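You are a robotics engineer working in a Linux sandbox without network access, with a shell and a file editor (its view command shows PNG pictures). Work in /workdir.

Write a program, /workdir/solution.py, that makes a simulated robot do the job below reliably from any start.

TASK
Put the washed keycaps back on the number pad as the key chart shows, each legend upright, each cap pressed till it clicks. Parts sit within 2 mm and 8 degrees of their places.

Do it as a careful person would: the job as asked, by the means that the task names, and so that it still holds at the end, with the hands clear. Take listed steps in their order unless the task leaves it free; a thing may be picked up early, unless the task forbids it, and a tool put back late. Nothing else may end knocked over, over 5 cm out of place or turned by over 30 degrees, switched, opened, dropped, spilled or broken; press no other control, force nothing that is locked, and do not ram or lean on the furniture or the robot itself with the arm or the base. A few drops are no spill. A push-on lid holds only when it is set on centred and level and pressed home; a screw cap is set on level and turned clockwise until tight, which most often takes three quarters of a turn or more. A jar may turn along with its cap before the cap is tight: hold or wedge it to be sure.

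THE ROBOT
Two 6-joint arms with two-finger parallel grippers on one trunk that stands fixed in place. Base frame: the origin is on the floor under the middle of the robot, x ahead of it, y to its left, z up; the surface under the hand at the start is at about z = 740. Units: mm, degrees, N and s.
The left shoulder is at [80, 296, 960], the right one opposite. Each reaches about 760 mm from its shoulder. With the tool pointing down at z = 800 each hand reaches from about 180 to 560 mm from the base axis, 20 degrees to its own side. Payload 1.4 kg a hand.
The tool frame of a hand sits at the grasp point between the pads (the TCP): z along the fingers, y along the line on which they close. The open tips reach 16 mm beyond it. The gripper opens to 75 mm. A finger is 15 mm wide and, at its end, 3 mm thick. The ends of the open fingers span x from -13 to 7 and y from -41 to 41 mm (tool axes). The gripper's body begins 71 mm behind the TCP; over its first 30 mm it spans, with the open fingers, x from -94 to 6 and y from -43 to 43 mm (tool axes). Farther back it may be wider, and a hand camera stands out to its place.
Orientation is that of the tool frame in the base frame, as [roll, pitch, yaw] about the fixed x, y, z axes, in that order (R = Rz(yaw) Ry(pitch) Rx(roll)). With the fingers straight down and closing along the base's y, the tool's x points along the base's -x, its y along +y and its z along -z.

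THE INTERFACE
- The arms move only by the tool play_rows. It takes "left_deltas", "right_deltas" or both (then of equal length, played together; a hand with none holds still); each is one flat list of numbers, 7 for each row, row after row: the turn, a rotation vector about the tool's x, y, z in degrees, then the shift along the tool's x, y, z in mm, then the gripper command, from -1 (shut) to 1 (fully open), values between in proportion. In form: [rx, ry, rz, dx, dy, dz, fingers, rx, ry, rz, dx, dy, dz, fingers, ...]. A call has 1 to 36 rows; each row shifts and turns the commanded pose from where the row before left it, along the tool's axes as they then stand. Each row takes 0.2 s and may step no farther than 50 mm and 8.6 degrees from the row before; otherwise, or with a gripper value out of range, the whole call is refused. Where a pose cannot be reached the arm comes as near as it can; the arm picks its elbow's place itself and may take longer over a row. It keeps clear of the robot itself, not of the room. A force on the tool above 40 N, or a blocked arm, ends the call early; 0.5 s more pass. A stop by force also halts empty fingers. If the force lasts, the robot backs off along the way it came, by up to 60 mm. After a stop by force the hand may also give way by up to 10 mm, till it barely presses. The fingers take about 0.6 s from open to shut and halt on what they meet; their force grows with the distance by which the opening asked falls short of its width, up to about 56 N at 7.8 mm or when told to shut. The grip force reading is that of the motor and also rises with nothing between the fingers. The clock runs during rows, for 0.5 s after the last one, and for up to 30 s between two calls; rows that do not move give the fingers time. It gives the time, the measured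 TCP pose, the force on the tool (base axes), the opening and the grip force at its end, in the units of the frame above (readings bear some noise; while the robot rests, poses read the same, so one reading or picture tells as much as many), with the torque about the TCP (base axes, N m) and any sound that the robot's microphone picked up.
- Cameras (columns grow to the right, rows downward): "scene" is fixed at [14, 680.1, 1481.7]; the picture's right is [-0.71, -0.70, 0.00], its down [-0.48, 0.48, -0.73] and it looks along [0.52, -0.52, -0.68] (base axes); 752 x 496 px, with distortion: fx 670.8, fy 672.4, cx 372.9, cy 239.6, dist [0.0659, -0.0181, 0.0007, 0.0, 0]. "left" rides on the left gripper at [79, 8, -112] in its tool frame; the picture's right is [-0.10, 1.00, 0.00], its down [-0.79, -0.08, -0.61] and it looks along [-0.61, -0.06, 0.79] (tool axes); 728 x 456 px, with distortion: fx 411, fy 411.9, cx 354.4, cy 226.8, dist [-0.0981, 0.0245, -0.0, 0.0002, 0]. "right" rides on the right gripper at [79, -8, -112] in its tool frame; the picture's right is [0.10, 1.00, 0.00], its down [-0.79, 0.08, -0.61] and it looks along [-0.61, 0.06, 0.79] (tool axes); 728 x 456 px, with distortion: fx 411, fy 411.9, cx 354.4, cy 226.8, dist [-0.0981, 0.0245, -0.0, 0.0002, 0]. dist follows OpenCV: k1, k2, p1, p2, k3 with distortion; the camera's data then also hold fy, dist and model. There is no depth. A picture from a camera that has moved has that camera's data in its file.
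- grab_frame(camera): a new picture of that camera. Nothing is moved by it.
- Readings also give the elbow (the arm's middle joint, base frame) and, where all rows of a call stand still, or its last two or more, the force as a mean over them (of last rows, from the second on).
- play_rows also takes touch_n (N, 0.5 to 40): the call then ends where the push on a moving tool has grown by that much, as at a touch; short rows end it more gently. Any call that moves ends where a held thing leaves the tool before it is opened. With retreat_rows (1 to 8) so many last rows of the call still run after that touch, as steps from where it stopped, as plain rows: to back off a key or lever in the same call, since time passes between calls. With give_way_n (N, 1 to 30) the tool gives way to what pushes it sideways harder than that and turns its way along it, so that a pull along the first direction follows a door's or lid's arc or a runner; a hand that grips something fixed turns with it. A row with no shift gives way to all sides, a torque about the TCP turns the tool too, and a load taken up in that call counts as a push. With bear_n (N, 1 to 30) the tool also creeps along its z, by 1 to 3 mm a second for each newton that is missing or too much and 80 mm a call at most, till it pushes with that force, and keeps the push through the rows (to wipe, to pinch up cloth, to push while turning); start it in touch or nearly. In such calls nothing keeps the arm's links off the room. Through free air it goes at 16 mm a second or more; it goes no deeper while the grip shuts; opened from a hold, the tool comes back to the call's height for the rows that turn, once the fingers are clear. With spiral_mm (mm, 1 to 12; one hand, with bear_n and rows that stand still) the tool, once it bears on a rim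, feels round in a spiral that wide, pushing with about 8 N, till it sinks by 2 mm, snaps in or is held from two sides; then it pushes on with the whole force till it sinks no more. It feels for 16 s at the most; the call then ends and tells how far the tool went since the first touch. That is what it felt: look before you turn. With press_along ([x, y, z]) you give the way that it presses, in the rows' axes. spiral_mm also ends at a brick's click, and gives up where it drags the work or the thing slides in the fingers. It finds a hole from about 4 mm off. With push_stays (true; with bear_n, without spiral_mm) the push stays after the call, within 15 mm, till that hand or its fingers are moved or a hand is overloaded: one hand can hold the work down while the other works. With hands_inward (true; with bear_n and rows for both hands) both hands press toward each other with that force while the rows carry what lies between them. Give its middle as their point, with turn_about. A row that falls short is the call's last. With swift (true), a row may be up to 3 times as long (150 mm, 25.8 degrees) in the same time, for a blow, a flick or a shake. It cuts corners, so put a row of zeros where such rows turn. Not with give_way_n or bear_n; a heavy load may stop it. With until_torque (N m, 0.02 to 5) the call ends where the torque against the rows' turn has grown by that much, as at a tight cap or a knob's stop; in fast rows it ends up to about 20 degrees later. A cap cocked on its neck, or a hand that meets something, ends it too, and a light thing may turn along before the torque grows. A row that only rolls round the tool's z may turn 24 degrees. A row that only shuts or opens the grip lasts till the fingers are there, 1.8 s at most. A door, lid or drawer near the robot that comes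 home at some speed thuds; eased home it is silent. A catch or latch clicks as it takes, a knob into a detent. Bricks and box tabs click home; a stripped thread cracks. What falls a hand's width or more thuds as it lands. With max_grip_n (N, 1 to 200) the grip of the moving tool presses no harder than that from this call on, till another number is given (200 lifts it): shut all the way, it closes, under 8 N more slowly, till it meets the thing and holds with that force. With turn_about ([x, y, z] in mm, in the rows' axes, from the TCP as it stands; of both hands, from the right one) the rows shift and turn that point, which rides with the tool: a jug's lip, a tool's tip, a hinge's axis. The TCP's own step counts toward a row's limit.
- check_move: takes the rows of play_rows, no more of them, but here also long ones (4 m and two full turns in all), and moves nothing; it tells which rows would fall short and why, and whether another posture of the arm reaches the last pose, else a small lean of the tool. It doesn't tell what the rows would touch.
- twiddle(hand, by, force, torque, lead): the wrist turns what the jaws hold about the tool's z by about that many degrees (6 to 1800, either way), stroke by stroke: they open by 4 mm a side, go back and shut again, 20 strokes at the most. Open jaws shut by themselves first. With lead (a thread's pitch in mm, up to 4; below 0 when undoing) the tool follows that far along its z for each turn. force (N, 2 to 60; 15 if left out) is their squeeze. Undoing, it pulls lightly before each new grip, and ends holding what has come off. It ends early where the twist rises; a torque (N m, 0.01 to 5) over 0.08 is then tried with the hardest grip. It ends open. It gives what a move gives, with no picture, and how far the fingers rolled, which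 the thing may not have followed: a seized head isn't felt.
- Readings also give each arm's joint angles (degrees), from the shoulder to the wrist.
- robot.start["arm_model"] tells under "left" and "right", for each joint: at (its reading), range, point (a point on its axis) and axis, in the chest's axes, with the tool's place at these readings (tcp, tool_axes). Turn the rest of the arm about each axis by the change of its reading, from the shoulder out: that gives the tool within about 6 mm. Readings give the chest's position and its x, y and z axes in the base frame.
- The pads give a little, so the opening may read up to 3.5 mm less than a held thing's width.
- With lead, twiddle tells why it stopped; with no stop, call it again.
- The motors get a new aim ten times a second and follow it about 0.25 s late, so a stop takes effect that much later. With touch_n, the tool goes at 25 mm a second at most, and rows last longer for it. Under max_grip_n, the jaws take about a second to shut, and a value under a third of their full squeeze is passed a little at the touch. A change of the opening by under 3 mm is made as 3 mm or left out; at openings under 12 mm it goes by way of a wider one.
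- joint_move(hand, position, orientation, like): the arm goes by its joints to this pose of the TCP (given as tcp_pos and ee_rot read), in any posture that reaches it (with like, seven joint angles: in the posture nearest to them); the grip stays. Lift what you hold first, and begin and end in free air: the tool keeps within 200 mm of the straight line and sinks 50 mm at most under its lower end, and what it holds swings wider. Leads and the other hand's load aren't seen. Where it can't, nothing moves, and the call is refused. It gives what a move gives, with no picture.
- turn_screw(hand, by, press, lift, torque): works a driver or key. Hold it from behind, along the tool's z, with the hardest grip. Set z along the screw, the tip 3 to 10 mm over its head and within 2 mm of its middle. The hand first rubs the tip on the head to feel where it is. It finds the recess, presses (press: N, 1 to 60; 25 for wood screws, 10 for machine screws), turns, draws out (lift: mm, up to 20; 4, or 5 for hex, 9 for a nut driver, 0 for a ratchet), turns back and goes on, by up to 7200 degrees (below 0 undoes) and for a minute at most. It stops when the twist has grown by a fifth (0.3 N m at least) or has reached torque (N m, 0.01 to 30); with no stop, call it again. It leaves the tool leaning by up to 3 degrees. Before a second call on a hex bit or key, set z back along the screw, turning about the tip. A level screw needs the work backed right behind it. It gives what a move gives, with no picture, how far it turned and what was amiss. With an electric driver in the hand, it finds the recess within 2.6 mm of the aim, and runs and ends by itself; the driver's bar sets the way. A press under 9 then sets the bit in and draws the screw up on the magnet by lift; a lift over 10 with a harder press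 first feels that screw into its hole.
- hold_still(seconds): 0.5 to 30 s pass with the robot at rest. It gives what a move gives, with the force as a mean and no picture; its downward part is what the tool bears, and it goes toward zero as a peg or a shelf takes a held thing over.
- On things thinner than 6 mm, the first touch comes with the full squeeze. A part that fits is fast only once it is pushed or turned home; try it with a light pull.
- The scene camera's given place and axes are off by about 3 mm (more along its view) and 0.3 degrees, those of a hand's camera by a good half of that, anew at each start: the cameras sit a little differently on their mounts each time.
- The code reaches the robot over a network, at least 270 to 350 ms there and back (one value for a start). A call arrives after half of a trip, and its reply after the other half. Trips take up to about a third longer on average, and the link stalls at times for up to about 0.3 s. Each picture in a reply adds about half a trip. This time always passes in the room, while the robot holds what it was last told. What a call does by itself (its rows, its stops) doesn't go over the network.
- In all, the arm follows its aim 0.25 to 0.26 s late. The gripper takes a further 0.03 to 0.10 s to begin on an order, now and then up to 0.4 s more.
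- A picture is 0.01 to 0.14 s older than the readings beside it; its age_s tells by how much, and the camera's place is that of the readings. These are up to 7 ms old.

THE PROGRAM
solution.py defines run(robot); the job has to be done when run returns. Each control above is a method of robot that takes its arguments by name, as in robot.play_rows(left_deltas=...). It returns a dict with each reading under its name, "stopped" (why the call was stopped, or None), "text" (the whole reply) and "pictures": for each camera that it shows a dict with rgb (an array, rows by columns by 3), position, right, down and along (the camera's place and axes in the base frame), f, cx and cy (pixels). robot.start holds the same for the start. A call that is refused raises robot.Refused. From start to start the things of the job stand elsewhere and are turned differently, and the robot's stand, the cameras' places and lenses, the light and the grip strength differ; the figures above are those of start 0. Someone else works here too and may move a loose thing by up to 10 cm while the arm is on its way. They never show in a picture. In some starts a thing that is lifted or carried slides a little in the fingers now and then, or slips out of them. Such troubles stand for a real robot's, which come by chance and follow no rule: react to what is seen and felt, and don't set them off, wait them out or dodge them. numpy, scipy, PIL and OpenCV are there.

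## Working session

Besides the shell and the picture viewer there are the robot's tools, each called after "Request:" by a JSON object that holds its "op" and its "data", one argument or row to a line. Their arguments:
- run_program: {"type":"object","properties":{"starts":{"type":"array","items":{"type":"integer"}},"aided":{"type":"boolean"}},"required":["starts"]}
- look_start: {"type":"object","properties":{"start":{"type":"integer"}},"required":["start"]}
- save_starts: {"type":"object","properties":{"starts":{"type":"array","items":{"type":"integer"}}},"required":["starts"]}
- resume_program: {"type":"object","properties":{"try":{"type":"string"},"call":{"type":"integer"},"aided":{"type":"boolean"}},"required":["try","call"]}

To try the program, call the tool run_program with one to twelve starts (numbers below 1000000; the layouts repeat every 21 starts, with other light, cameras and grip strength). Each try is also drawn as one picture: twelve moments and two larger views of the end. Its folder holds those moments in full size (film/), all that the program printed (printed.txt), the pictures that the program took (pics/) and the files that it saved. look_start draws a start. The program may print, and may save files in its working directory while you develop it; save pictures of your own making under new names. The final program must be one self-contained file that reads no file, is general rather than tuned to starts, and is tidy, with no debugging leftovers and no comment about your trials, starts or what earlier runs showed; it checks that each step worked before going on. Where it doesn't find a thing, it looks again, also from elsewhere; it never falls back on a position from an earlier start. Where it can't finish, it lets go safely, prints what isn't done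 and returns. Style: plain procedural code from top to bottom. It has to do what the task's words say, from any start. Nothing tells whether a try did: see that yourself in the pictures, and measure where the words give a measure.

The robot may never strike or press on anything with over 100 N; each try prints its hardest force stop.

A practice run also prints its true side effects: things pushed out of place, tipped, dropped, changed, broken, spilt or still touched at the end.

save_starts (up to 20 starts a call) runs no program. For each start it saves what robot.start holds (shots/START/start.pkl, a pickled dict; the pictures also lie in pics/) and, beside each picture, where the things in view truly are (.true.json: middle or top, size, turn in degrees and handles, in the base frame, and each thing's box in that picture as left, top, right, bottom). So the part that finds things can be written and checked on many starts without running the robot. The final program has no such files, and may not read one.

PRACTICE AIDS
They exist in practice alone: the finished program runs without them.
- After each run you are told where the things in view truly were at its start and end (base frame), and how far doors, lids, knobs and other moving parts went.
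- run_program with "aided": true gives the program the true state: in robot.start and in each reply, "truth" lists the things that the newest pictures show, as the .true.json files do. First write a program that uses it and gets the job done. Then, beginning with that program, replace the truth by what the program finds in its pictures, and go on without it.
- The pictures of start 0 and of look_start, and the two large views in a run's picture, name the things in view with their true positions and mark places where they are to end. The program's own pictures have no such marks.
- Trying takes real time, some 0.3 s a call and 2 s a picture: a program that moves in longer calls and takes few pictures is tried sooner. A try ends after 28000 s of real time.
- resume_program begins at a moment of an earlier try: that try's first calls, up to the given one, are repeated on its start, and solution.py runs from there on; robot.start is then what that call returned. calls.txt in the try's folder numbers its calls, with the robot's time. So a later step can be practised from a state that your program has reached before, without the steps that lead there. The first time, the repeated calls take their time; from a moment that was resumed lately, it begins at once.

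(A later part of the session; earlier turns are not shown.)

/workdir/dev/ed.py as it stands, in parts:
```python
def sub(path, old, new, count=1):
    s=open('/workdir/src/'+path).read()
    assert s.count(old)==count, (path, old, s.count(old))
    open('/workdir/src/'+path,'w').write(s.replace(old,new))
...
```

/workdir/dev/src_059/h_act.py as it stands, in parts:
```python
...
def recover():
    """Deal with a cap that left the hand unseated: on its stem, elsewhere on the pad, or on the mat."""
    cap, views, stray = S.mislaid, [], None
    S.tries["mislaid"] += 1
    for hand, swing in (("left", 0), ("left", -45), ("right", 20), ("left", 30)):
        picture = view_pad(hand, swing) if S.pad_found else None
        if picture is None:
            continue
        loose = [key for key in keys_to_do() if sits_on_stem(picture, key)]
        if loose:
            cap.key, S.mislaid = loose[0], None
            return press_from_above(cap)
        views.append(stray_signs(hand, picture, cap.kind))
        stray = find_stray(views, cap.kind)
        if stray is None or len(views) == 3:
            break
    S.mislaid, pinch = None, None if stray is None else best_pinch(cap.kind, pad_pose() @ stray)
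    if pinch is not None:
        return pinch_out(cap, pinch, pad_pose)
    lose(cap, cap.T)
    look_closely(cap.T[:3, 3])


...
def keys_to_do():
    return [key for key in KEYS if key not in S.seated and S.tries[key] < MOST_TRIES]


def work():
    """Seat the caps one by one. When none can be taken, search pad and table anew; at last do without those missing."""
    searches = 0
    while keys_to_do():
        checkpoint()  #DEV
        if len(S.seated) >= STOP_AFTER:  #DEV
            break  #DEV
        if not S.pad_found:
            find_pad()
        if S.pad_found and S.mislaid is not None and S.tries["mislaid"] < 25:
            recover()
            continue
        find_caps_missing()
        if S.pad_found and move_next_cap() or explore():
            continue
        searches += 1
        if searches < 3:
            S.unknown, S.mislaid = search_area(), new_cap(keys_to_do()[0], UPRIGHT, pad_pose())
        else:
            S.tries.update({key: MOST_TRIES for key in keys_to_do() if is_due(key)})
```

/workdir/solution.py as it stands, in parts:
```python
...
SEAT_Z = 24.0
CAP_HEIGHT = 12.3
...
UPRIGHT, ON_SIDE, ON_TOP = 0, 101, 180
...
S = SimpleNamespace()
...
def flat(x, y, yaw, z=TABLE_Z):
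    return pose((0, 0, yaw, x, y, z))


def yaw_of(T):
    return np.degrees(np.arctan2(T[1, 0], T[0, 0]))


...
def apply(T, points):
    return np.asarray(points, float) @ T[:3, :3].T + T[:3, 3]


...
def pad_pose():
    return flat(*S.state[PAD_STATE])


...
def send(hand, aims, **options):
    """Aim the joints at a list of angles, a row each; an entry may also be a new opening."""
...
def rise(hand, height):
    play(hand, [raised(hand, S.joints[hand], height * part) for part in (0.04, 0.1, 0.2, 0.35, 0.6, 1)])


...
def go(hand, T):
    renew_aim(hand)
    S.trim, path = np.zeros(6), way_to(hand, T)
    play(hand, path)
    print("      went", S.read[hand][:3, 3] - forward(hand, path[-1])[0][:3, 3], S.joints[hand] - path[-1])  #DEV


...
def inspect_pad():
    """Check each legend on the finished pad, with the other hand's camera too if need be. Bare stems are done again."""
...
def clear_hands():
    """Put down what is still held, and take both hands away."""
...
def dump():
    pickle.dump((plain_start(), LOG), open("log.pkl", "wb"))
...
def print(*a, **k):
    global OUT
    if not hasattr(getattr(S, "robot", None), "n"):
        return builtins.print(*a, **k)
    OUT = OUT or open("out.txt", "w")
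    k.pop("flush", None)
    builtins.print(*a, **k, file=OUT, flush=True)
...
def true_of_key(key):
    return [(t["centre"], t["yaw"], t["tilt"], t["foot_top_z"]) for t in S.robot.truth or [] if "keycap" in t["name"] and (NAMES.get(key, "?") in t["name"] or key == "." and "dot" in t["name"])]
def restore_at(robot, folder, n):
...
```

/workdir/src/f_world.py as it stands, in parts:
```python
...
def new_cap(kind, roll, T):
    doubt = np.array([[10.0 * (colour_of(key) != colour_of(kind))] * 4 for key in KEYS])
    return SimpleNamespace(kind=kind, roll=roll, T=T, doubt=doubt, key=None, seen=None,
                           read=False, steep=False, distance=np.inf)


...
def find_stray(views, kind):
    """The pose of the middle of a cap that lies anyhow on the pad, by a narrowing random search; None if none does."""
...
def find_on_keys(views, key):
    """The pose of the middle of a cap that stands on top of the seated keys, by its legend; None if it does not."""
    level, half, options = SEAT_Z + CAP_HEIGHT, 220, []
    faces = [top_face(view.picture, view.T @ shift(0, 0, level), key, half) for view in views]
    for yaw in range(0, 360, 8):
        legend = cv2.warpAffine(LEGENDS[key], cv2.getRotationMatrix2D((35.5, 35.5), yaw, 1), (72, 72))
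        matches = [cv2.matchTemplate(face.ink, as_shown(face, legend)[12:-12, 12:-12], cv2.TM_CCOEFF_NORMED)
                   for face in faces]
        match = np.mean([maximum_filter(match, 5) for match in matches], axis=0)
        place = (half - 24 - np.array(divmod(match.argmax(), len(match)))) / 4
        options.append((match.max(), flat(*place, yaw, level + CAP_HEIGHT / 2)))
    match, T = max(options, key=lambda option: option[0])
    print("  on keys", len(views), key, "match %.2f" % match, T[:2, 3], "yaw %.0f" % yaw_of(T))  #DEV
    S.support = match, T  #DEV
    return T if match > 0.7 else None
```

```bash
cd /workdir; python - <<'EOF'
import sys; sys.path.insert(0,'dev')
from ed import *
sub('f_world.py','maximum_filter(match, 5)','maximum_filter(match, 7)')
sub('f_world.py','return T if match > 0.7 else None','return T if match > 0.75 else None')
sub('h_act.py','''    cap, views, stray = S.mislaid, [], None
    S.tries["mislaid"] += 1
''','''    cap, views, stray = S.mislaid, [], None
    cap.kind = cap.key or cap.kind
    S.tries["mislaid"] += 1
''')
sub('h_act.py','''        stray = find_stray(views, cap.kind)
        if stray is None or len(views) == 3:
''','''        stray = find_on_keys(views, cap.kind)
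        if stray is None:
            stray = find_stray(views, cap.kind)
        if stray is None or len(views) == 3:
''')
sub('h_act.py','''new_cap(keys_to_do()[0], UPRIGHT, pad_pose())''','''new_cap(next(filter(is_due, keys_to_do())), UPRIGHT, pad_pose())''')
sub('f_world.py','''"yaw %.0f" % yaw_of(T))  #DEV
    S.support = match, T''','''"yaw %.0f" % yaw_of(T), true_of_key(key) and apply(inv(pad_pose()), true_of_key(key)[0][0]))  #DEV
    S.support = match, T''')
EOF
cat > dev/r8.py <<'EOF'
FOLDER, CALL, DROPS = "@F", @C, @D
MAX_CALLS = CALL + 700
def mishap(hand):
    if DROPS and S.held is not None and S.held.key == DROPS[0][0]:
        key, x, y, yaw, height = DROPS.pop(0)
        print("  MISHAP", x, y, yaw, height)
        go(hand, pad_pose() @ flat(x, y, yaw, SEAT_Z + CAP_HEIGHT + height) @ S.held.grip)
        send(hand, [S.reading[hand + "_width"] + 12]); send(hand, [S.opening[hand]] * 2)
        rise(hand, 20); send(hand, [0], max_grip_n=25)
def run(robot):
    restore_at(robot, FOLDER, CALL)
    try:
        work()
        inspect_pad()
        clear_hands()
    finally:
        dump()
    builtins.print("END", len(S.seated), DROPS)
EOF
cat > dev/b8.sh <<'EOF'
#!/bin/bash
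cd /workdir; sed "s/@F/$1/; s/@C/$2/; s/@D/$3/" dev/r8.py > dev/r8x.py; bash dev/build.sh dev/r8x.py; python -c "import solution"
EOF
for s in 60 62 64; do echo $s $(grep -A1 "^checkpoint" runs/059_start$s/out.txt | grep -v "^--" | awk '/^checkpoint/{c=$2} /^CAP/{printf "%s:%s ", $2, c}'); done
bash dev/b8.sh 059_start60 640 '[("0",10,10,30,14),("0",-10,20,-40,20),("0",25,0,10,16)]'; tail -22 solution.py | head -5; ls runs/059_start60/ck6*
```

```text
60 -:43 *:66 *:81 /:114 /:133 /:151 Num:172 Num:188 +:210 +:228 9:248 8:269 7:292 7:365 6:403 5:427 4:459 Enter:483 3:505 2:524 1:551 1:565 .:594 0:620 0:640
62 -:70 *:100 /:128 /:146 Num:166 Num:180 +:201 +:215 9:238 9:253 8:282 7:304 7:318 6:345 5:372 5:385 4:405 Enter:431 Enter:444 3:465 3:478 2:604 1:637 1:654
64 *:64 *:77 /:99 /:117 Num:136 +:159 9:185 9:206 8:229 7:251 7:264 6:284 5:304 5:318 4:347 4:367 Enter:387 3:409 2:432 2:450 1:474 .:495 .:510 0:530 0:549 0:562
        _, dx, dy, dz = MISHAPS.pop(0)
        print("  MISHAP", dx, dy, dz)
        go(hand, shift(dx, dy, dz) @ tool_pose(hand))
        send(hand, [S.reading[hand + "_width"] + 12]); send(hand, [0], max_grip_n=25)
FOLDER, CALL, DROPS = "059_start60", 640, [("0",10,10,30,14),("0",-10,20,-40,20),("0",25,0,10,16)]
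runs/059_start60/ck620.pkl
runs/059_start60/ck640.pkl
runs/059_start60/ck659.pkl
runs/059_start60/ck66.pkl
runs/059_start60/ck691.pkl
```

Request:
{"op": "resume_program", "data": {
  "try": "059_start60",
  "call": 640,
  "aided": true
}}

```text
start 60: the program ran to its end; ended at 1837 s after 207 calls; force stops 0; side effects: none; picture: runs/060_start60/film.png
truly, at the start (base frame, mm): num lock keycap middle [440.0, 252.0, 746.0], turned -136.0 degrees; slash keycap middle [707.0, 246.0, 746.0], turned -123.0 degrees; star keycap middle [453.0, 212.0, 746.0], turned 51.0 degrees; minus keycap middle [593.0, -137.0, 746.0], turned 5.0 degrees; digit seven keycap middle [523.0, -129.0, 746.0], turned -116.0 degrees; digit eight keycap middle [494.0, 192.0, 746.0], turned -83.0 degrees; digit nine keycap middle [509.0, -46.0, 746.0], turned -42.0 degrees; plus keycap middle [418.0, -160.0, 746.0], turned 124.0 degrees; digit four keycap middle [398.0, 78.0, 746.0], turned 25.0 degrees; digit five keycap middle [623.0, -173.0, 746.0], turned -85.0 degrees; digit six keycap middle [458.0, -27.0, 746.0], turned -60.0 degrees; digit one keycap middle [520.0, 358.0, 746.0], turned 108.0 degrees; digit two keycap middle [318.0, -9.0, 746.0], turned -148.0 degrees; digit three keycap middle [371.0, 37.0, 746.0], turned -159.0 degrees; enter keycap middle [595.0, 198.0, 746.0], turned -70.0 degrees; digit zero keycap middle [548.0, -68.0, 746.0], turned -97.0 degrees
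truly, at the end (base frame, mm): num lock keycap middle [563.0, 76.0, 770.0], turned -90.0 degrees; slash keycap middle [563.0, 57.0, 770.0], turned -91.0 degrees; star keycap middle [563.0, 38.0, 770.0], turned -91.0 degrees; digit seven keycap middle [544.0, 76.0, 770.0], turned -86.0 degrees; digit eight keycap middle [544.0, 57.0, 770.0], turned -91.0 degrees; digit four keycap middle [525.0, 77.0, 770.0], turned -90.0 degrees; digit five keycap middle [525.0, 58.0, 770.0], turned -91.0 degrees; digit one keycap middle [506.0, 77.0, 770.0], turned -93.0 degrees; enter keycap middle [496.0, 20.0, 770.0], turned -91.0 degrees; digit zero keycap middle [487.0, 68.0, 770.0], turned -91.0 degrees; decimal point keycap middle [487.0, 39.0, 770.0], turned -92.0 degrees; scrap tray middle [361.0, -625.0, 751.0], turned -90.0 degrees; new fan middle [234.0, -635.0, 747.0], turned -78.0 degrees; mini computer middle [279.0, -800.0, 772.0], turned -90.0 degrees
END 17 []
```

```bash
cd /workdir; python dev/s3.py runs/060_start60; grep "on keys\|PINCH\|DROPPED\|MISHAP\|stray\|WAY UP" runs/060_start60/out.txt | cut -c1-170; bash dev/b8.sh 059_start64 474 '[("1",20,10,30,14),("1",10,0,-40,25),(".",8,20,45,16),(".",25,5,0,20),("0",0,-20,60,16),("0",-10,10,-20,30)]'; sed -i 's/CALL + 700/CALL + 900/' solution.py
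```

```text
== runs/060_start60 calls 847 
0 #0:548,-68,746/t0 hv(r,180,28) a a G8.7/8.1 R MISHAP DROPPED lose PINCH#666(538,57,783/t0) DOWN lose 
0 #685:482,149,746/t0 
0 #704:482,149,746/t0 hv(l,0,28) a G8.2/8.1 R MISHAP DROPPED lose PINCH#728(511,69,783/t0) DOWN lose 
0 #749:477,-61,746/t0 
0 #768:477,-61,746/t0 hv(l,180,28) a G8.8/8.9 R MISHAP DROPPED lose PINCH#791(548,48,783/t0) DOWN lose 
0 #809:480,149,746/t0 hv(r,0,36) a a G9.8/8.1 R a G9.6/9.9 R o*3 OK 
  MISHAP 10 10 30 14
   DROPPED 0 [([538.0, 57.0, 783.0], -61.0, 0, [776.0, 789.0])]
  on keys 1 0 match 0.85 [13.25  9.25] yaw -152 [13.71  9.33 43.  ]
  on keys 2 0 match 0.86 [13.25  9.25] yaw -152 [13.65  9.25 43.  ]
  on keys 3 0 match 0.87 [13.25  9.25] yaw -152 [13.86  9.18 43.  ]
  PINCH left 300 31 tilt 18 ahead -10 height 37.0 hold 109 cost -11.8 [([538.0, 57.0, 783.0], -61.0, 0, [776.0, 789.0])]
  WAY UP 0 left [0.12 0.05 0.18 0.1  0.05 0.   0.08 0.12 0.03] 0.081 yaw -19 [([482.0, 149.0, 746.0], -20.0, 0, [740.0, 752.0])]
  MISHAP -10 20 -40 20
   DROPPED 0 [([511.0, 69.0, 783.0], -131.0, 0, [776.0, 789.0])]
  on keys 1 0 match 0.95 [-13.5   21.25] yaw -40 [-13.08  20.54  43.  ]
  on keys 2 0 match 0.95 [-13.5  21. ] yaw -40 [-13.15  20.67  43.  ]
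  on keys 3 0 match 0.93 [-13.5  21. ] yaw -40 [-13.1   20.57  43.  ]
  PINCH right 50 30 tilt 30 ahead -5 height 36.9 hold 111 cost -12.1 [([511.0, 69.0, 783.0], -131.0, 0, [776.0, 789.0])]
  WAY UP 0 left [-0.03 -0.13 -0.17 -0.07 -0.27 -0.22 -0.05 -0.25 -0.2 ] -0.154 yaw -159 [([477.0, -61.0, 746.0], -160.0, 0, [740.0, 752.0])]
  MISHAP 25 0 10 16
   DROPPED 0 [([548.0, 48.0, 783.0], -83.0, 0, [776.0, 789.0])]
  on keys 1 0 match 0.94 [24.25  0.5 ] yaw 8 [23.96  0.51 43.  ]
  on keys 2 0 match 0.92 [24.25  0.5 ] yaw 8 [23.82  0.38 43.  ]
  on keys 3 0 match 0.92 [24.25  0.5 ] yaw 8 [23.85  0.37 43.  ]
  PINCH left 280 31 tilt 30 ahead 0 height 37.1 hold 104 cost -11.3 [([548.0, 48.0, 783.0], -83.0, 0, [776.0, 789.0])]
```

Request:
{"op": "resume_program", "data": {
  "try": "059_start64",
  "call": 474,
  "aided": true
}}

```text
start 64: the program ran to its end; ended at 2029 s after 409 calls; force stops 0; side effects: none; picture: runs/061_start64/film.png
truly, at the start (base frame, mm): num lock keycap middle [363.0, 133.0, 746.0], turned -89.0 degrees; slash keycap middle [438.0, 302.0, 746.0], turned -154.0 degrees; star keycap middle [357.0, 375.0, 746.0], turned 168.0 degrees; minus keycap middle [539.0, 288.0, 746.0], turned 176.0 degrees; digit seven keycap middle [336.0, 74.0, 746.0], turned 74.0 degrees; digit eight keycap middle [558.0, 226.0, 746.0], turned -171.0 degrees; digit nine keycap middle [594.0, -207.0, 746.0], turned -140.0 degrees; plus keycap middle [454.0, -62.0, 746.0], turned -145.0 degrees; digit four keycap middle [600.0, 226.0, 746.0], turned 144.0 degrees; digit five keycap middle [639.0, -176.0, 746.0], turned 5.0 degrees; digit six keycap middle [501.0, 267.0, 746.0], turned -131.0 degrees; digit one keycap middle [505.0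, 223.0, 746.0], turned 155.0 degrees; digit two keycap middle [549.0, -28.0, 746.0], turned -17.0 degrees; digit three keycap middle [441.0, 10.0, 746.0], turned -59.0 degrees; enter keycap middle [514.0, 376.0, 746.0], turned -97.0 degrees; digit zero keycap middle [523.0, -145.0, 746.0], turned 168.0 degrees
truly, at the end (base frame, mm): num lock keycap middle [561.0, 128.0, 770.0], turned -93.0 degrees; slash keycap middle [561.0, 109.0, 770.0], turned -90.0 degrees; star keycap middle [561.0, 90.0, 770.0], turned -90.0 degrees; minus keycap middle [561.0, 71.0, 770.0], turned -90.0 degrees; digit seven keycap middle [542.0, 129.0, 770.0], turned -88.0 degrees; digit eight keycap middle [542.0, 110.0, 770.0], turned -93.0 degrees; digit nine keycap middle [542.0, 90.0, 770.0], turned -90.0 degrees; plus keycap middle [532.0, 71.0, 770.0], turned -91.0 degrees; digit four keycap middle [523.0, 129.0, 770.0], turned -91.0 degrees; digit five keycap middle [523.0, 110.0, 770.0], turned -93.0 degrees; digit six keycap middle [523.0, 91.0, 770.0], turned -90.0 degrees; digit one keycap middle [504.0, 129.0, 770.0], turned -89.0 degrees; digit two keycap middle [504.0, 110.0, 770.0], turned -89.0 degrees; digit three keycap middle [504.0, 91.0, 770.0], turned -91.0 degrees; enter keycap middle [494.0, 72.0, 770.0], turned -91.0 degrees; digit zero keycap middle [485.0, 119.0, 770.0], turned -92.0 degrees
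END 16 [('.', 25, 5, 0, 20), ('0', 0, -20, 60, 16), ('0', -10, 10, -20, 30)]
```

```bash
cd /workdir; python dev/s3.py runs/061_start64; grep "on keys\|PINCH\|DROPPED\|MISHAP\|stray\|WAY UP\|checkpoint" runs/061_start64/out.txt | cut -c1-190 | awk '!/^checkpoint/ || NR%8==1' | head -70
```

```text
== runs/061_start64 calls 883 
1 #0:505,223,746/t0 hv(l,180,20) a a G8.6/9.0 R MISHAP DROPPED lose PINCH#501(541,110,783/t0) DOWN lose 
1 #519:419,93,746/t0 hv(l,0,28) a G8.2/8.5 R MISHAP DROPPED lose PINCH#541(530,102,783/t0) DOWN lose [1] (.) 
. #611: hv(l,180,28) a G8.3/8.5 R MISHAP DROPPED lose s26 lose E9 ! E13 ! s24 lose E27 ! E2 s25 lose E27 ! E2 
0 #822:523,-145,746/t0 (0) [0] 
checkpoint 474 wall 834 cpu 1 {}
  MISHAP 20 10 30 14
   DROPPED 1 [([541.0, 110.0, 783.0], -61.0, 0, [776.0, 789.0])]
  on keys 1 1 match 0.82 [18.5 10.5] yaw 32 [18.88 10.8  43.  ]
  on keys 2 1 match 0.83 [18.25 10.25] yaw 32 [18.84 10.83 43.  ]
  on keys 3 1 match 0.85 [18.25 10.25] yaw 32 [19.   10.57 43.  ]
  PINCH left 300 30 tilt 18 ahead -5 height 37.0 hold 108 cost -11.8 [([541.0, 110.0, 783.0], -61.0, 0, [776.0, 789.0])]
checkpoint 520 wall 969 cpu 8 {'play_rows': array([ 34.  , 112.72]), 'grab_frame': array([11.  , 14.81]), 'joint_move': array([1.  , 0.96])}
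  MISHAP 10 0 -40 25
   DROPPED 1 [([530.0, 102.0, 783.0], -129.0, 0, [776.0, 789.0])]
  on keys 1 1 match 0.90 [8.   2.75] yaw -40 [ 8.25  2.56 43.  ]
  on keys 2 1 match 0.91 [7.75 2.25] yaw -40 [ 8.13  2.77 43.  ]
  on keys 3 1 match 0.90 [7.75 2.25] yaw -40 [ 8.14  2.59 43.  ]
  PINCH left 50 30 tilt 5 ahead -5 height 37.1 hold 117 cost -11.4 [([530.0, 102.0, 783.0], -129.0, 0, [776.0, 789.0])]
checkpoint 567 wall 1091 cpu 14 {'play_rows': array([ 69.  , 213.51]), 'grab_frame': array([21.  , 27.87]), 'joint_move': array([3.  , 3.04])}
  MISHAP 8 20 45 16
   DROPPED . []
  on keys 1 . match 0.89 [ 3.25 18.25] yaw 136 []
  on keys 2 . match 0.73 [ 4.25 18.75] yaw 112 []
  stray 2 support 26 [-115.14   94.83    1.98   23.19   25.9    24.69] []
  on keys 1 . match 0.89 [ 2.75 17.5 ] yaw 152 []
  on keys 2 . match 0.75 [ 4.5 19. ] yaw 104 []
  stray 2 support 24 [  14.99   93.62 -131.56   22.97   24.06   26.41] []
  on keys 1 . match 0.91 [ 3. 18.] yaw 144 []
  on keys 2 . match 0.73 [ 4.25 18.75] yaw 112 []
  stray 2 support 25 [ 61.95  43.56 -59.32  23.06  24.13  26.14] []
  WAY UP 0 right [-0.2  -0.05 -0.08 -0.18 -0.05  0.02 -0.05 -0.08 -0.03] -0.080 yaw 169 [([523.0, -145.0, 746.0], 168.0, 0, [740.0, 752.0])]
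```

```bash
cd /workdir && ls dev src runs | head -150 && wc -l src/*.py && cat dev/b8.sh && cat dev/zb.py && cat dev/zc.py
```

```text
dev:
Ts.pkl
W.pkl
a1.py
a2.py
a3.py
a4.py
a5.py
a6.py
b1.py
b2.py
b3.py
b4.py
b5.py
b6.py
b7.py
b8.py
b8.sh
base0.py
blobsA.pkl
blobsA.pkl.out
blobsB.pkl
blobsB.pkl.out
blobsC.pkl
build.sh
c1.py
c2.py
c3.py
c4.py
c5.py
c6.py
det.pkl
e0.py
ed.py
ends.py
ex.py
f1.py
f2.py
f3.py
faces.pkl
final.py
final_056.py
fing.pkl
g0.py
g1.py
g2.py
g3.py
g4.py
g5.py
g6.py
g7.py
g8.py
k1.py
k2.py
k3.py
k4.py
k5.py
kin0.py
l1.py
l2.py
l3.py
l4.py
leg.pkl
lib.py
m.pkl
m0.png
m1.png
m1.py
m14.png
m15.png
means.pkl
mk.py
mkb.py
mont.py
mt3.png
off.py
p1.py
p2.py
p3.py
p4.py
pad.pkl
plot.py
plotlib.py
q.pkl
q1.py
q2.py
q3.py
q4.py
q5.py
q6.py
q7.py
q8.py
r1.py
r2.py
r3.py
r4.py
r5.py
r6.py
r7.py
r8.py
r8x.py
ref.pkl
s1.py
s2.png
s2.py
s3.py
s4.py
s5.py
s7.png
sh.py
solution_023.py
src_023
src_028
src_050
src_051
src_055
src_056
src_059
sum.py
t1.py
t2.py
t3.py
t4.py
t5.py
t6.py
t7.py
u1.py
u2.py
v.png
v2.png
w1.py
w2.py
w3.py
w4.py
w5.py
x.py
x1.py
x10.py
x2.py
x3.py
x4.py
x5.py
x6.py
x7.py
x8.py
x9.py
xl.py
y1.py
y2.py
y3.py
   149 src/a_geom.py
   220 src/b_edges.py
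   260 src/c_motion.py
   167 src/d_see.py
    87 src/e_legend.py
   338 src/f_world.py
   283 src/g_plan.py
   494 src/h_act.py
    43 src/i_run.py
    77 src/z_dev.py
  2118 total
#!/bin/bash
cd /workdir; sed "s/@F/$1/; s/@C/$2/; s/@D/$3/" dev/r8.py > dev/r8x.py; bash dev/build.sh dev/r8x.py; python -c "import solution"
import sys; sys.path.insert(0,'dev')
from off import *
import lib
quiet()
lib.true_of_key=lambda k:[]
def view(d):
    h,p=use(d);S.pad_found=True;S.mislaid=None;S.doubt=np.eye(45);S.caps=[]
    front=[own_gripper(h)];model=pad_model(S.seated);T=inv(camera_pose(h))@pad_pose()
    S.pad_seen=fit(p,slid(p,T,model,front,30),model,front,(3,3,3,8,8,8)).T
    return h,p
def signs(hand,picture,kind,ref):
    seen = tones(cv2.GaussianBlur(picture["rgb"], (0, 0), 0.7))
    models = [placed(S.pad_seen, pad_model(S.seated)), placed(S.pad_seen, MAKERS_NAME), own_gripper(hand)]
    solids, colours = joined(models)
    directions=rays(picture, np.indices(seen.shape[:2])[::-1].reshape(2, -1).T)
    depth, solid, _ = cast(solids, directions)
    drawn, due = np.r_[colours, MAT][solid].reshape(seen.shape[:2]), np.zeros_like(seen)
    for colour in np.unique(drawn):
        due[drawn == colour] = np.median(seen[drawn == colour], axis=0)
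    if ref is not None:
        pale=drawn==LIGHT
        points=apply(ref.T@inv(S.pad_seen),(directions*depth[:,None])[pale.ravel()])
        shown=cast(ref.solids,points/points[:,2:])[0]>points[:,2]-1
        before=tones(sampled(ref.picture,ref.picture['rgb'],points[None])[0]) if len(points)<32000 else tones(np.vstack([sampled(ref.picture,ref.picture['rgb'],q[None])[0] for q in np.array_split(points,8)]))
        b=before[:,2]-np.median((before-seen[pale])[shown,2])
        due[pale,2]=np.where(shown,b,np.minimum(seen[pale,2],due[pale,2]))
    mean = cv2.GaussianBlur(due, (0, 0), 1.2)
    scatter = 1 + cv2.GaussianBlur(due ** 2, (0, 0), 1.2) - mean ** 2
    odds = (seen - mean) ** 2 / scatter + np.log(scatter) - (seen - tones(0.85 * COLOURS[colour_of(kind)])) ** 2
    wide = cv2.morphologyEx(picture["things"].astype(np.uint8), cv2.MORPH_OPEN, np.ones((55, 55), np.uint8)) > 0
    odds = np.clip(odds.sum(2) / 4, -1, 1) * ~((drawn == FINGER) | (drawn == MAT) & wide)
    return SimpleNamespace(picture=picture, T=S.pad_seen, signs=np.dstack([odds, depth.reshape(drawn.shape)]),due=due,seen=seen)
def show(v,what='odds'):
    c=project(v.picture,apply(v.T,(0,0,36))).round().astype(int);y=max(c[1]-110,0)
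    o=v.signs[...,0] if what=='odds' else (getattr(v,what)[...,2]-13)/3
    im=np.dstack([np.clip(-o,0,1),np.clip(v.picture['rgb'].mean(2)/500,0,1),np.clip(o,0,1)]) if what=='odds' else np.dstack([np.clip(o/2+.5,0,1)]*3)
    return cv2.resize((im*255).astype('u1')[y:y+220,c[0]-130:c[0]+130],None,fx=2,fy=2)
if __name__=='__main__':
    log=load_run('059_start60')
    k=[i for i,d in enumerate(log) if len(d['seated'])==16][0];print(log[k]['call'])
    h,p=view(log[k]);ref=NS(picture=p,T=S.pad_seen,solids=joined([placed(S.pad_seen,pad_model(S.seated)),own_gripper(h)])[0])
    rows=[]
    for r in (None,ref):
        V=[signs(*view(d),'0',r) for d in log if d['call'] in (663,665,668,694,696,699)]
        for vs in (V[:1],V[:3],V[3:4],V[3:]):
            find_stray(vs,'0');print(S.support[0],six(S.support[1]),S.support[1][:3,2],yaw_of(S.support[1]))
        rows.append(hcat([show(v) for v in V[3:]]))
    rows.append(hcat([show(v,'due') for v in V[3:]]))
    cv2.imwrite('dev/v.png',vcat(rows))
import sys; sys.path.insert(0,'dev')
from zb import *
log=load_run('059_start60')
V=[]
for d in log:
    if d['call'] in (663,665,668,694,696,699):
        h,p=view(d);V.append(NS(picture=p,T=S.pad_seen))
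t=time.time()
for vs in (V[:1],V[:2],V[:3],V[3:4],V[3:5],V[3:]):
    find_on_keys(vs,'0');print(len(vs),'%.2f'%S.support[0],S.support[1][:3,3],yaw_of(S.support[1]),time.time()-t)
for k in KEYS:
    o=[]
    for vs in (V[:1],V[:2],V[:3],V[3:]):
        find_on_keys(vs,k);o.append(S.support[0])
    print(k,np.array(o))
```

```bash
cd /workdir && cat src/f_world.py
```

```text
# ---------------------------------------------------------------- keeping track of the things

CELL = 2.5
MAP = np.dstack(np.meshgrid(np.arange(50, 950, CELL), np.arange(-600, 750, CELL), TABLE_Z, indexing="ij"))
COARSE = MAP[::6, ::6]


def in_view(picture, points, hidden=None):
    """The share of these points, given in the camera's frame, that the picture shows."""
    shown = np.ones(picture["rgb"].shape[:2]) if hidden is None else ~hidden
    return sampled(picture, shown, points.reshape(1, -1, 3)).mean()


def see_pad(hand, picture, front):
    """Fit the pad where it is expected or, failing that, wherever it is. Gives its pose in the camera's frame."""
    model, T = pad_model(S.seated), inv(camera_pose(hand)) @ pad_pose()
    least = 0.66 - 0.009 * len(S.seated) - 0.05 * (S.mislaid is not None)
    good = lambda seen: seen.share > least and seen.count > 150
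    if S.pad_found:
        shown = in_view(picture, apply(T, [seat(key)[:3, 3] for key in KEYS]), outline_mask(picture, joined(front)[0]))
        if shown < 0.3 or T[2, 3] > 420:
            return None
        seen = fit(picture, slid(picture, T, model, front, 30), model, front, (3, 3, 3, 8, 8, 8))
        print("      pad %.2f %d shown %.1f" % (seen.share, seen.count, shown), difference(camera_pose(hand) @ seen.T, pad_pose()))  #DEV
        if good(seen):
            S.doubt[PAD_STATE, PAD_STATE] += np.diag(np.square([0.3, 0.3, 0.15]))
            learn(hand, seen, on_pad=True)
            return seen.T
        if seen.share > 0.45 or seen.points < 300 or not is_steep(T):
            return None
        S.pad_found = False
    seen = search_pad(hand, picture, front)
    print("      search %.2f %d" % (seen.share, seen.count), six(camera_pose(hand) @ seen.T))  #DEV
    if not good(seen):
        return None
    T = camera_pose(hand) @ seen.T
    S.state[PAD_STATE], S.pad_found = (T[0, 3], T[1, 3], yaw_of(T)), True
    S.doubt[PAD_STATE, PAD_STATE] += np.diag(np.square([50, 50, 20]))
    learn(hand, seen, on_pad=True)
    return seen.T


def add_reading(cap, picture, T, hidden):
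    """Read the legend of a cap that stands at T in the camera's frame, if its top is in plain view."""
    face = apply(T, [(x, y, CAP_HEIGHT) for x in (-5, 0, 5) for y in (-5, 0, 5)])
    doubt = read_legend(top_face(picture, T, cap.kind), cap.kind) if in_view(picture, face, hidden) > 0.99 else None
    if doubt is not None:
        total = np.minimum(cap.doubt, 0.75 * UNLIKELY) + doubt
        cap.doubt, cap.read = total - total.min(), True


def model_of(cap, T):
    return placed(T, cap_model(cap.kind, cap.roll))


def gap(A, B):
    return norm((A - B)[:2, 3])


def forget(cap):
    S.caps = [other for other in S.caps if other is not cap]


def is_listed(cap):
    return any(other is cap for other in S.caps)


def lose(cap, T):
    """Forget a cap, and mark the mat around T for a new search."""
    print("   LOSE", cap.key, cap.roll, T[:3, 3])  #DEV
    forget(cap)
    if cap.read or cap.roll:
        S.unknown[norm(COARSE[..., :2] - T[:2, 3], axis=2) < 130] = 3


def is_steep(T):
    """Does the camera look down steeply on what stands at T in its frame?"""
    return -T[:3, 2] @ T[:3, 3] > 0.65 * norm(T[:3, 3])


def is_on_pad(T):
    return S.pad_found and (abs(apply(inv(pad_pose()), T[:3, 3])[:2] - (5, 0)) < (64, 48)).all()


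def new_cap(kind, roll, T):
    doubt = np.array([[10.0 * (colour_of(key) != colour_of(kind))] * 4 for key in KEYS])
    return SimpleNamespace(kind=kind, roll=roll, T=T, doubt=doubt, key=None, seen=None,
                           read=False, steep=False, distance=np.inf)


def note_cap(hand, picture, seen, cap, hidden):
    """Enter a fitted cap in the list of loose caps; cap is the entry that it is thought to belong to."""
    T, distance = camera_pose(hand) @ seen.T, norm(seen.T[:3, 3]) + (0 if seen.whole else 300)
    twist = lambda: wrap(yaw_of(T) - yaw_of(cap.T), symmetry(cap.kind, cap.roll))
    if cap is not None and ((seen.kind, seen.roll) != (cap.kind, cap.roll) or abs(twist()) > 20):
        if distance > max(cap.distance, 220):
            return
        forget(cap)
    if not is_listed(cap):
        cap = new_cap(seen.kind, seen.roll, T)
        S.caps.append(cap)
    yaw = yaw_of(cap.T) + twist()
    if distance < cap.distance + 60 or distance < 220:
        cap.T, cap.distance = flat(*T[:2, 3], yaw), distance
    cap.seen, cap.steep = seen.T @ flat(0, 0, yaw - yaw_of(T), 0), cap.steep or distance < 260 and is_steep(seen.T)
    if seen.share > 0.6 and not cap.roll:
        add_reading(cap, picture, cap.seen, hidden)


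def follow_cap(picture, to_camera, cap, front):
    """Fit a listed cap where it is expected, if that is near and in view."""
    T, model = to_camera @ cap.T, cap_model(cap.kind, cap.roll)
    if T[2, 3] > 250 or in_view(picture, apply(T, model[0])) < 0.7:
        return None
    others = front + [model_of(other, to_camera @ other.T) for other in S.caps
                      if other is not cap and norm(other.T - cap.T) < 60]
    seen = fit_cap(picture, slid(picture, T, model, others, 18), cap.kind, cap.roll, others, (1.5, 1.5, 6, 4, 4, 4))
    seen.whole, seen.cap = True, cap
    trusted = cap.read or cap.roll and not is_steep(T)
    least = 0.4 if cap.roll and cap.steep else 0.6 if trusted else 0.85
    return seen if seen.count > 25 and seen.share > least else None


def see_caps(hand, picture, front):
    """Follow the listed caps, find those that are new in the picture, and drop entries that are bare or double."""
    to_camera, hidden = inv(camera_pose(hand)), outline_mask(picture, joined(front)[0])
    followed = []
    for cap in sorted(S.caps, key=lambda cap: (not cap.read, cap.distance)):
        cap.seen, seen = None, follow_cap(picture, to_camera, cap, front)
        if seen is not None and any(norm((seen.T - other.T)[:3, 3]) < 13 for other in followed):
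            forget(cap)
        elif seen is not None:
            followed.append(seen)
    found = find_caps(hand, picture, front + [model_of(seen, seen.T) for seen in followed])
    for seen in followed + found:
        if seen.whole and seen.share > 0.75 and not seen.roll:
            learn(hand, seen)
    for seen in followed:
        note_cap(hand, picture, seen, seen.cap, hidden)
    to_camera = inv(camera_pose(hand))
    for seen in found:
        T = camera_pose(hand) @ seen.T
        near = [cap for cap in S.caps if gap(cap.T, T) < (22 if cap.seen is None else 13)]
        if all(cap.seen is None for cap in near) and not is_on_pad(T):
            note_cap(hand, picture, seen, min(near, key=lambda cap: gap(cap.T, T), default=None), hidden)
    bare, around = ~picture["things"] & ~hidden, block((0, 0), 7, 4, 0, CAP_HEIGHT)
    for cap in [cap for cap in S.caps if cap.seen is None]:
        doubled = any(other.seen is not None and gap(cap.T, other.T) < 32
                      and other.distance < max(cap.distance + 60, 380) for other in S.caps)
        if doubled or in_view(picture, apply(to_camera @ cap.T, around), ~bare) > 0.95:
            lose(cap, cap.T)
    points = apply(to_camera, MAP)
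    S.bare |= (sampled(picture, bare, points) > 0.99) & (points[..., 2] < 600)


def felt_height(hand, cap):
    """How high on its tapered sides the fingers hold the cap, by how far they have closed."""
    extra = extra_size(cap.kind)[abs(cap.grip[:2, 1]).argmax()]
    return (17.95 + 2 * extra - S.reading[hand + "_width"] - 0.016 * S.reading[hand + "_finger_force"]) / 0.4


def squared(grip):
    """The grip after the shut fingers have centred the cap and turned its sides parallel to their faces."""
    twist = np.degrees(np.arctan2(-grip[0, 1], grip[1, 1]))
    R, tip = turn((0, 0, -wrap(twist, 90))) @ grip[:3, :3], apply(grip, TIP)
    tip[abs(R[:2, 1]).argmax()] = 0
    return frame(R, tip - R @ TIP)


def see_held(hand, picture, cap, others):
    """Check by its legend that the held cap has not moved; if it has, or is newly gripped, measure how it is held."""
    i, quarter = divmod(cap.doubt.argmin(), 4)
    mark = lambda T: legend_shift(top_face(picture, T, cap.kind), KEYS[i], quarter, 0.3)
    cap.seen = T = inv(cap.grip @ S.mount[hand])
    if cap.roll or cap.mark is not None and norm(mark(T) - cap.mark) < 0.6:
        print("      held", S.match, "w", S.reading[hand + "_width"])  #DEV
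        return
    print("      moved?", mark(T), S.match[0], cap.mark, "tip", apply(cap.grip, TIP), "felt %.1f" % felt_height(hand, cap))  #DEV
    spread = (2.5, 2.5, 2.5, 1.2, 1.2, 1.2) if cap.mark is None else (6, 6, 6, 2, 2, 2)
    seen = fit_cap(picture, slid(picture, T, cap_model(cap.kind), others, 15), cap.kind, UPRIGHT, others, spread)
    slope = -seen.T[:3, 2] @ seen.T[:3, 3] / norm(seen.T[:3, 3])
    excess = felt_height(hand, cap) - apply(inv(S.mount[hand] @ seen.T), TIP)[2]
    grip = squared(inv(S.mount[hand] @ farther(seen.T, excess * slope / (slope ** 2 + 0.18))))
    cap.seen = inv(grip @ S.mount[hand])
    print("      REFIT %.2f %d" % (seen.share, seen.count), "turn", six(cap.grip @ S.mount[hand] @ cap.seen)[:3], "tip", apply(inv(S.mount[hand] @ cap.seen), TIP), "excess %.1f" % excess, mark(cap.seen), S.match[0])  #DEV
    if seen.share > 0.55 and abs(excess) < 2.2 and norm(mark(cap.seen)) < 2.1:
        cap.grip, cap.mark = grip, mark(cap.seen)
    else:
        cap.seen = None


def legend_aside(hand, picture, cap, turned):
    """How far to the left of its middle a loose cap bears its legend, if its frame is turned so and taken as level."""
    camera = camera_pose(hand)
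    T = camera @ cap.seen
    level = inv(camera) @ flat(*T[:2, 3], yaw_of(T) + turned, T[2, 3])
    seen = fit_cap(picture, level, cap.kind, UPRIGHT, [own_gripper(hand)], (0.3, 0.3, 6, 4, 4, 4))
    return legend_shift(top_face(picture, seen.T, cap.kind), cap.key, least=0.5)[1]


def look(hand):
    """Take a picture and bring all that is known up to date."""
    picture = snapshot(hand)
    if S.reading[hand + "_width"] > 70:
        calibrate(hand, picture)
    front = [own_gripper(hand)]
    held = [] if S.held is None else [model_of(S.held, inv(S.held.grip @ S.mount[hand]))]
    S.pad_seen = see_pad(hand, picture, front + held)
    if S.pad_found:
        T = inv(camera_pose(hand)) @ pad_pose() if S.pad_seen is None else S.pad_seen
        front.append(placed(T, pad_model(S.seated)))
    if held:
        see_held(hand, picture, S.held, front)
    see_caps(hand, picture, front + held)
    name_caps()
    return picture


def name_caps():
    """Give each loose upright cap the key that fits best with all the legends read."""
    for cap in S.caps:
        cap.key = None
    caps = [cap for cap in S.caps if not cap.roll and (cap.read or cap.distance < 420)]
    keys = [key for key in KEYS if key not in S.seated and (S.held is None or key != S.held.key)]
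    if caps and keys:
        doubts = [[cap.doubt[KEYS.index(key)].min() + cap.distance / 200 + 3 * (not cap.read) for key in keys]
                  for cap in caps]
        for i, j in zip(*linear_sum_assignment(doubts)):
            caps[i].key = keys[j]


def stem_shows(picture, key):
    points = apply(S.pad_seen @ seat(key), [[(x, y, 0) for x in (-1, 0, 1) for y in (-1, 0, 1)]])
    red, green, blue = sampled(picture, picture["rgb"], points).mean((0, 1))
    return red > 1.5 * green and blue > 0.7 * green


def sits_on_stem(picture, key):
    """Does the key's legend stand upright in its place on the pad?"""
    face = top_face(picture, S.pad_seen @ seat(key), key)
    return norm(legend_shift(face, key, least=0.55)) < 2 and not stem_shows(picture, key)


def upright_turns(cap):
    """The turns about its own axis after which the cap's frame may point to the top of its legend."""
    doubt = np.zeros(4) if cap.key is None else cap.doubt[KEYS.index(cap.key)]
    return [90 * quarter for quarter in np.argsort(doubt) if doubt[quarter] < doubt.min() + 6]


def is_sure(cap):
    """Have the readings settled both which key the cap is and which way up?"""
    others = [cap.doubt[i].min() for i, key in enumerate(KEYS) if key != cap.key and key not in S.seated]
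    turns = upright_turns(cap)
    return (cap.doubt[KEYS.index(cap.key)].min() + 12 < min(others, default=UNLIKELY)
            and (len(turns) == 1 or cap.key in SAME_BOTH_WAYS))


# ---------------------------------------------------------------- finding a cap that has fallen on the pad

QUADS = np.array([(0, 1, 5, 4), (1, 2, 6, 5), (2, 3, 7, 6), (3, 0, 4, 7), (4, 5, 6, 7), (3, 2, 1, 0)])
MAKERS_NAME = block((58.7, 13.7), (5, 22.5), (5, 22.5), 15, 15.3)[None], np.array([FINGER])


def cap_surface(kind, count):
    """Points spread over a cap's faces, from its middle, and the area that each stands for as an outward vector."""
    faces = (cap_corners(kind) - (0, 0, CAP_HEIGHT / 2))[QUADS]
    u, v = (np.array(list(product(range(count), repeat=2))).T + 0.5) / count
    points = np.einsum("kn,fkc->fnc", np.array([(1 - u) * (1 - v), u * (1 - v), u * v, (1 - u) * v]), faces)
    areas = np.cross(faces[:, 2] - faces[:, 0], faces[:, 3] - faces[:, 1]) / 2 / count ** 2
    return points.reshape(-1, 3), np.repeat(areas, count ** 2, axis=0)


def tones(rgb):
    """Colours as two hues and a brightness, each in units of its usual scatter."""
    return (np.log(rgb + 3) @ np.array([(1, -1, 0), (0, -1, 1), (1, 1, 1)]).T / (0.04, 0.035, 1)).astype(np.float32)


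def stray_signs(hand, picture, kind):
    """For each pixel: does it look more like such a cap than like what should be there, and how far away is that?"""
    seen = tones(cv2.GaussianBlur(picture["rgb"], (0, 0), 0.7))
    models = [placed(S.pad_seen, pad_model(S.seated)), placed(S.pad_seen, MAKERS_NAME), own_gripper(hand)]
    solids, colours = joined(models + [model_of(cap, cap.seen) for cap in S.caps if cap.seen is not None])
    depth, solid, _ = cast(solids, rays(picture, np.indices(seen.shape[:2])[::-1].reshape(2, -1).T))
    drawn, due = np.r_[colours, MAT][solid].reshape(seen.shape[:2]), np.zeros_like(seen)
    for colour in np.unique(drawn):
        due[drawn == colour] = np.median(seen[drawn == colour], axis=0)
    mean = cv2.GaussianBlur(due, (0, 0), 1.2)
    scatter = 1 + cv2.GaussianBlur(due ** 2, (0, 0), 1.2) - mean ** 2
    odds = (seen - mean) ** 2 / scatter + np.log(scatter) - (seen - tones(0.85 * COLOURS[colour_of(kind)])) ** 2
    wide = cv2.morphologyEx(picture["things"].astype(np.uint8), cv2.MORPH_OPEN, np.ones((55, 55), np.uint8)) > 0
    odds = np.clip(odds.sum(2) / 4, -1, 1) * ~((drawn == FINGER) | (drawn == MAT) & wide)
    return SimpleNamespace(picture=picture, T=S.pad_seen, signs=np.dstack([odds, depth.reshape(drawn.shape)]))


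def stray_support(views, guesses, surface):
    """For each guess of a cap's pose on the pad: the area of its faces that the views bear out."""
    R, support = Rotation.from_rotvec(guesses[:, :3], degrees=True).as_matrix().transpose(0, 2, 1), 0
    for view in views:
        points, areas = apply(view.T, surface[0] @ R + guesses[:, None, 3:]), surface[1] @ R @ view.T[:3, :3].T
        facing = np.maximum(-(areas * points).sum(2) / norm(points, axis=2), 0)
        odds, depth = sampled(view.picture, view.signs, points).transpose(2, 0, 1)
        support += (facing * odds * (points[..., 2] < depth + 2)).sum(1) / len(views)
    off_pad = np.maximum(abs(guesses[:, 3:5] - (5, 0)) - (58, 43), 0)
    return support - (off_pad ** 2).sum(1) - ((guesses[:, 5] - 28) / 2.5) ** 2


def find_stray(views, kind):
    """The pose of the middle of a cap that lies anyhow on the pad, by a narrowing random search; None if none does."""
    random, rough, fine = np.random.default_rng(0), cap_surface(kind, 3), cap_surface(kind, 5)
    guesses = np.array([(0, 0, 0, *at) for at in product(range(-62, 72, 4), range(-52, 53, 4), (24, 32, 42))], float)
    middle = guesses[stray_support(views, guesses, rough).argmax(), 3:]
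    guesses = np.c_[Rotation.random(1500, random).as_rotvec(degrees=True), random.normal(middle, 2, (1500, 3))]
    for size, count in zip(np.geomspace(1, 0.15, 12), np.geomspace(250, 10, 12).astype(int)):
        support = stray_support(views, guesses, fine)
        best = guesses[np.argsort(-support)[:count]]
        guesses = np.r_[best, random.normal(random.choice(best, 800), size * np.array([12, 12, 12, 1.5, 1.5, 1.5]))]
    print("  stray", len(views), "support %.0f" % support.max(), best[0], true_of_key(kind) and apply(inv(pad_pose()), true_of_key(kind)[0][0]))  #DEV
    S.support = support.max(), pose(best[0])  #DEV
    return pose(best[0]) if support.max() > 90 + 10 * extra_size(kind).max() else None


def find_on_keys(views, key):
    """The pose of the middle of a cap that stands on top of the seated keys, by its legend; None if it does not."""
    level, half, options = SEAT_Z + CAP_HEIGHT, 220, []
    faces = [top_face(view.picture, view.T @ shift(0, 0, level), key, half) for view in views]
    for yaw in range(0, 360, 8):
        legend = cv2.warpAffine(LEGENDS[key], cv2.getRotationMatrix2D((35.5, 35.5), yaw, 1), (72, 72))
        matches = [cv2.matchTemplate(face.ink, as_shown(face, legend)[12:-12, 12:-12], cv2.TM_CCOEFF_NORMED)
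                   for face in faces]
        match = np.mean([maximum_filter(match, 7) for match in matches], axis=0)
        place = (half - 24 - np.array(divmod(match.argmax(), len(match)))) / 4
        options.append((match.max(), flat(*place, yaw, level + CAP_HEIGHT / 2)))
    match, T = max(options, key=lambda option: option[0])
    print("  on keys", len(views), key, "match %.2f" % match, T[:2, 3], "yaw %.0f" % yaw_of(T), true_of_key(key) and apply(inv(pad_pose()), true_of_key(key)[0][0]))  #DEV
    S.support = match, T  #DEV
    return T if match > 0.75 else None
```

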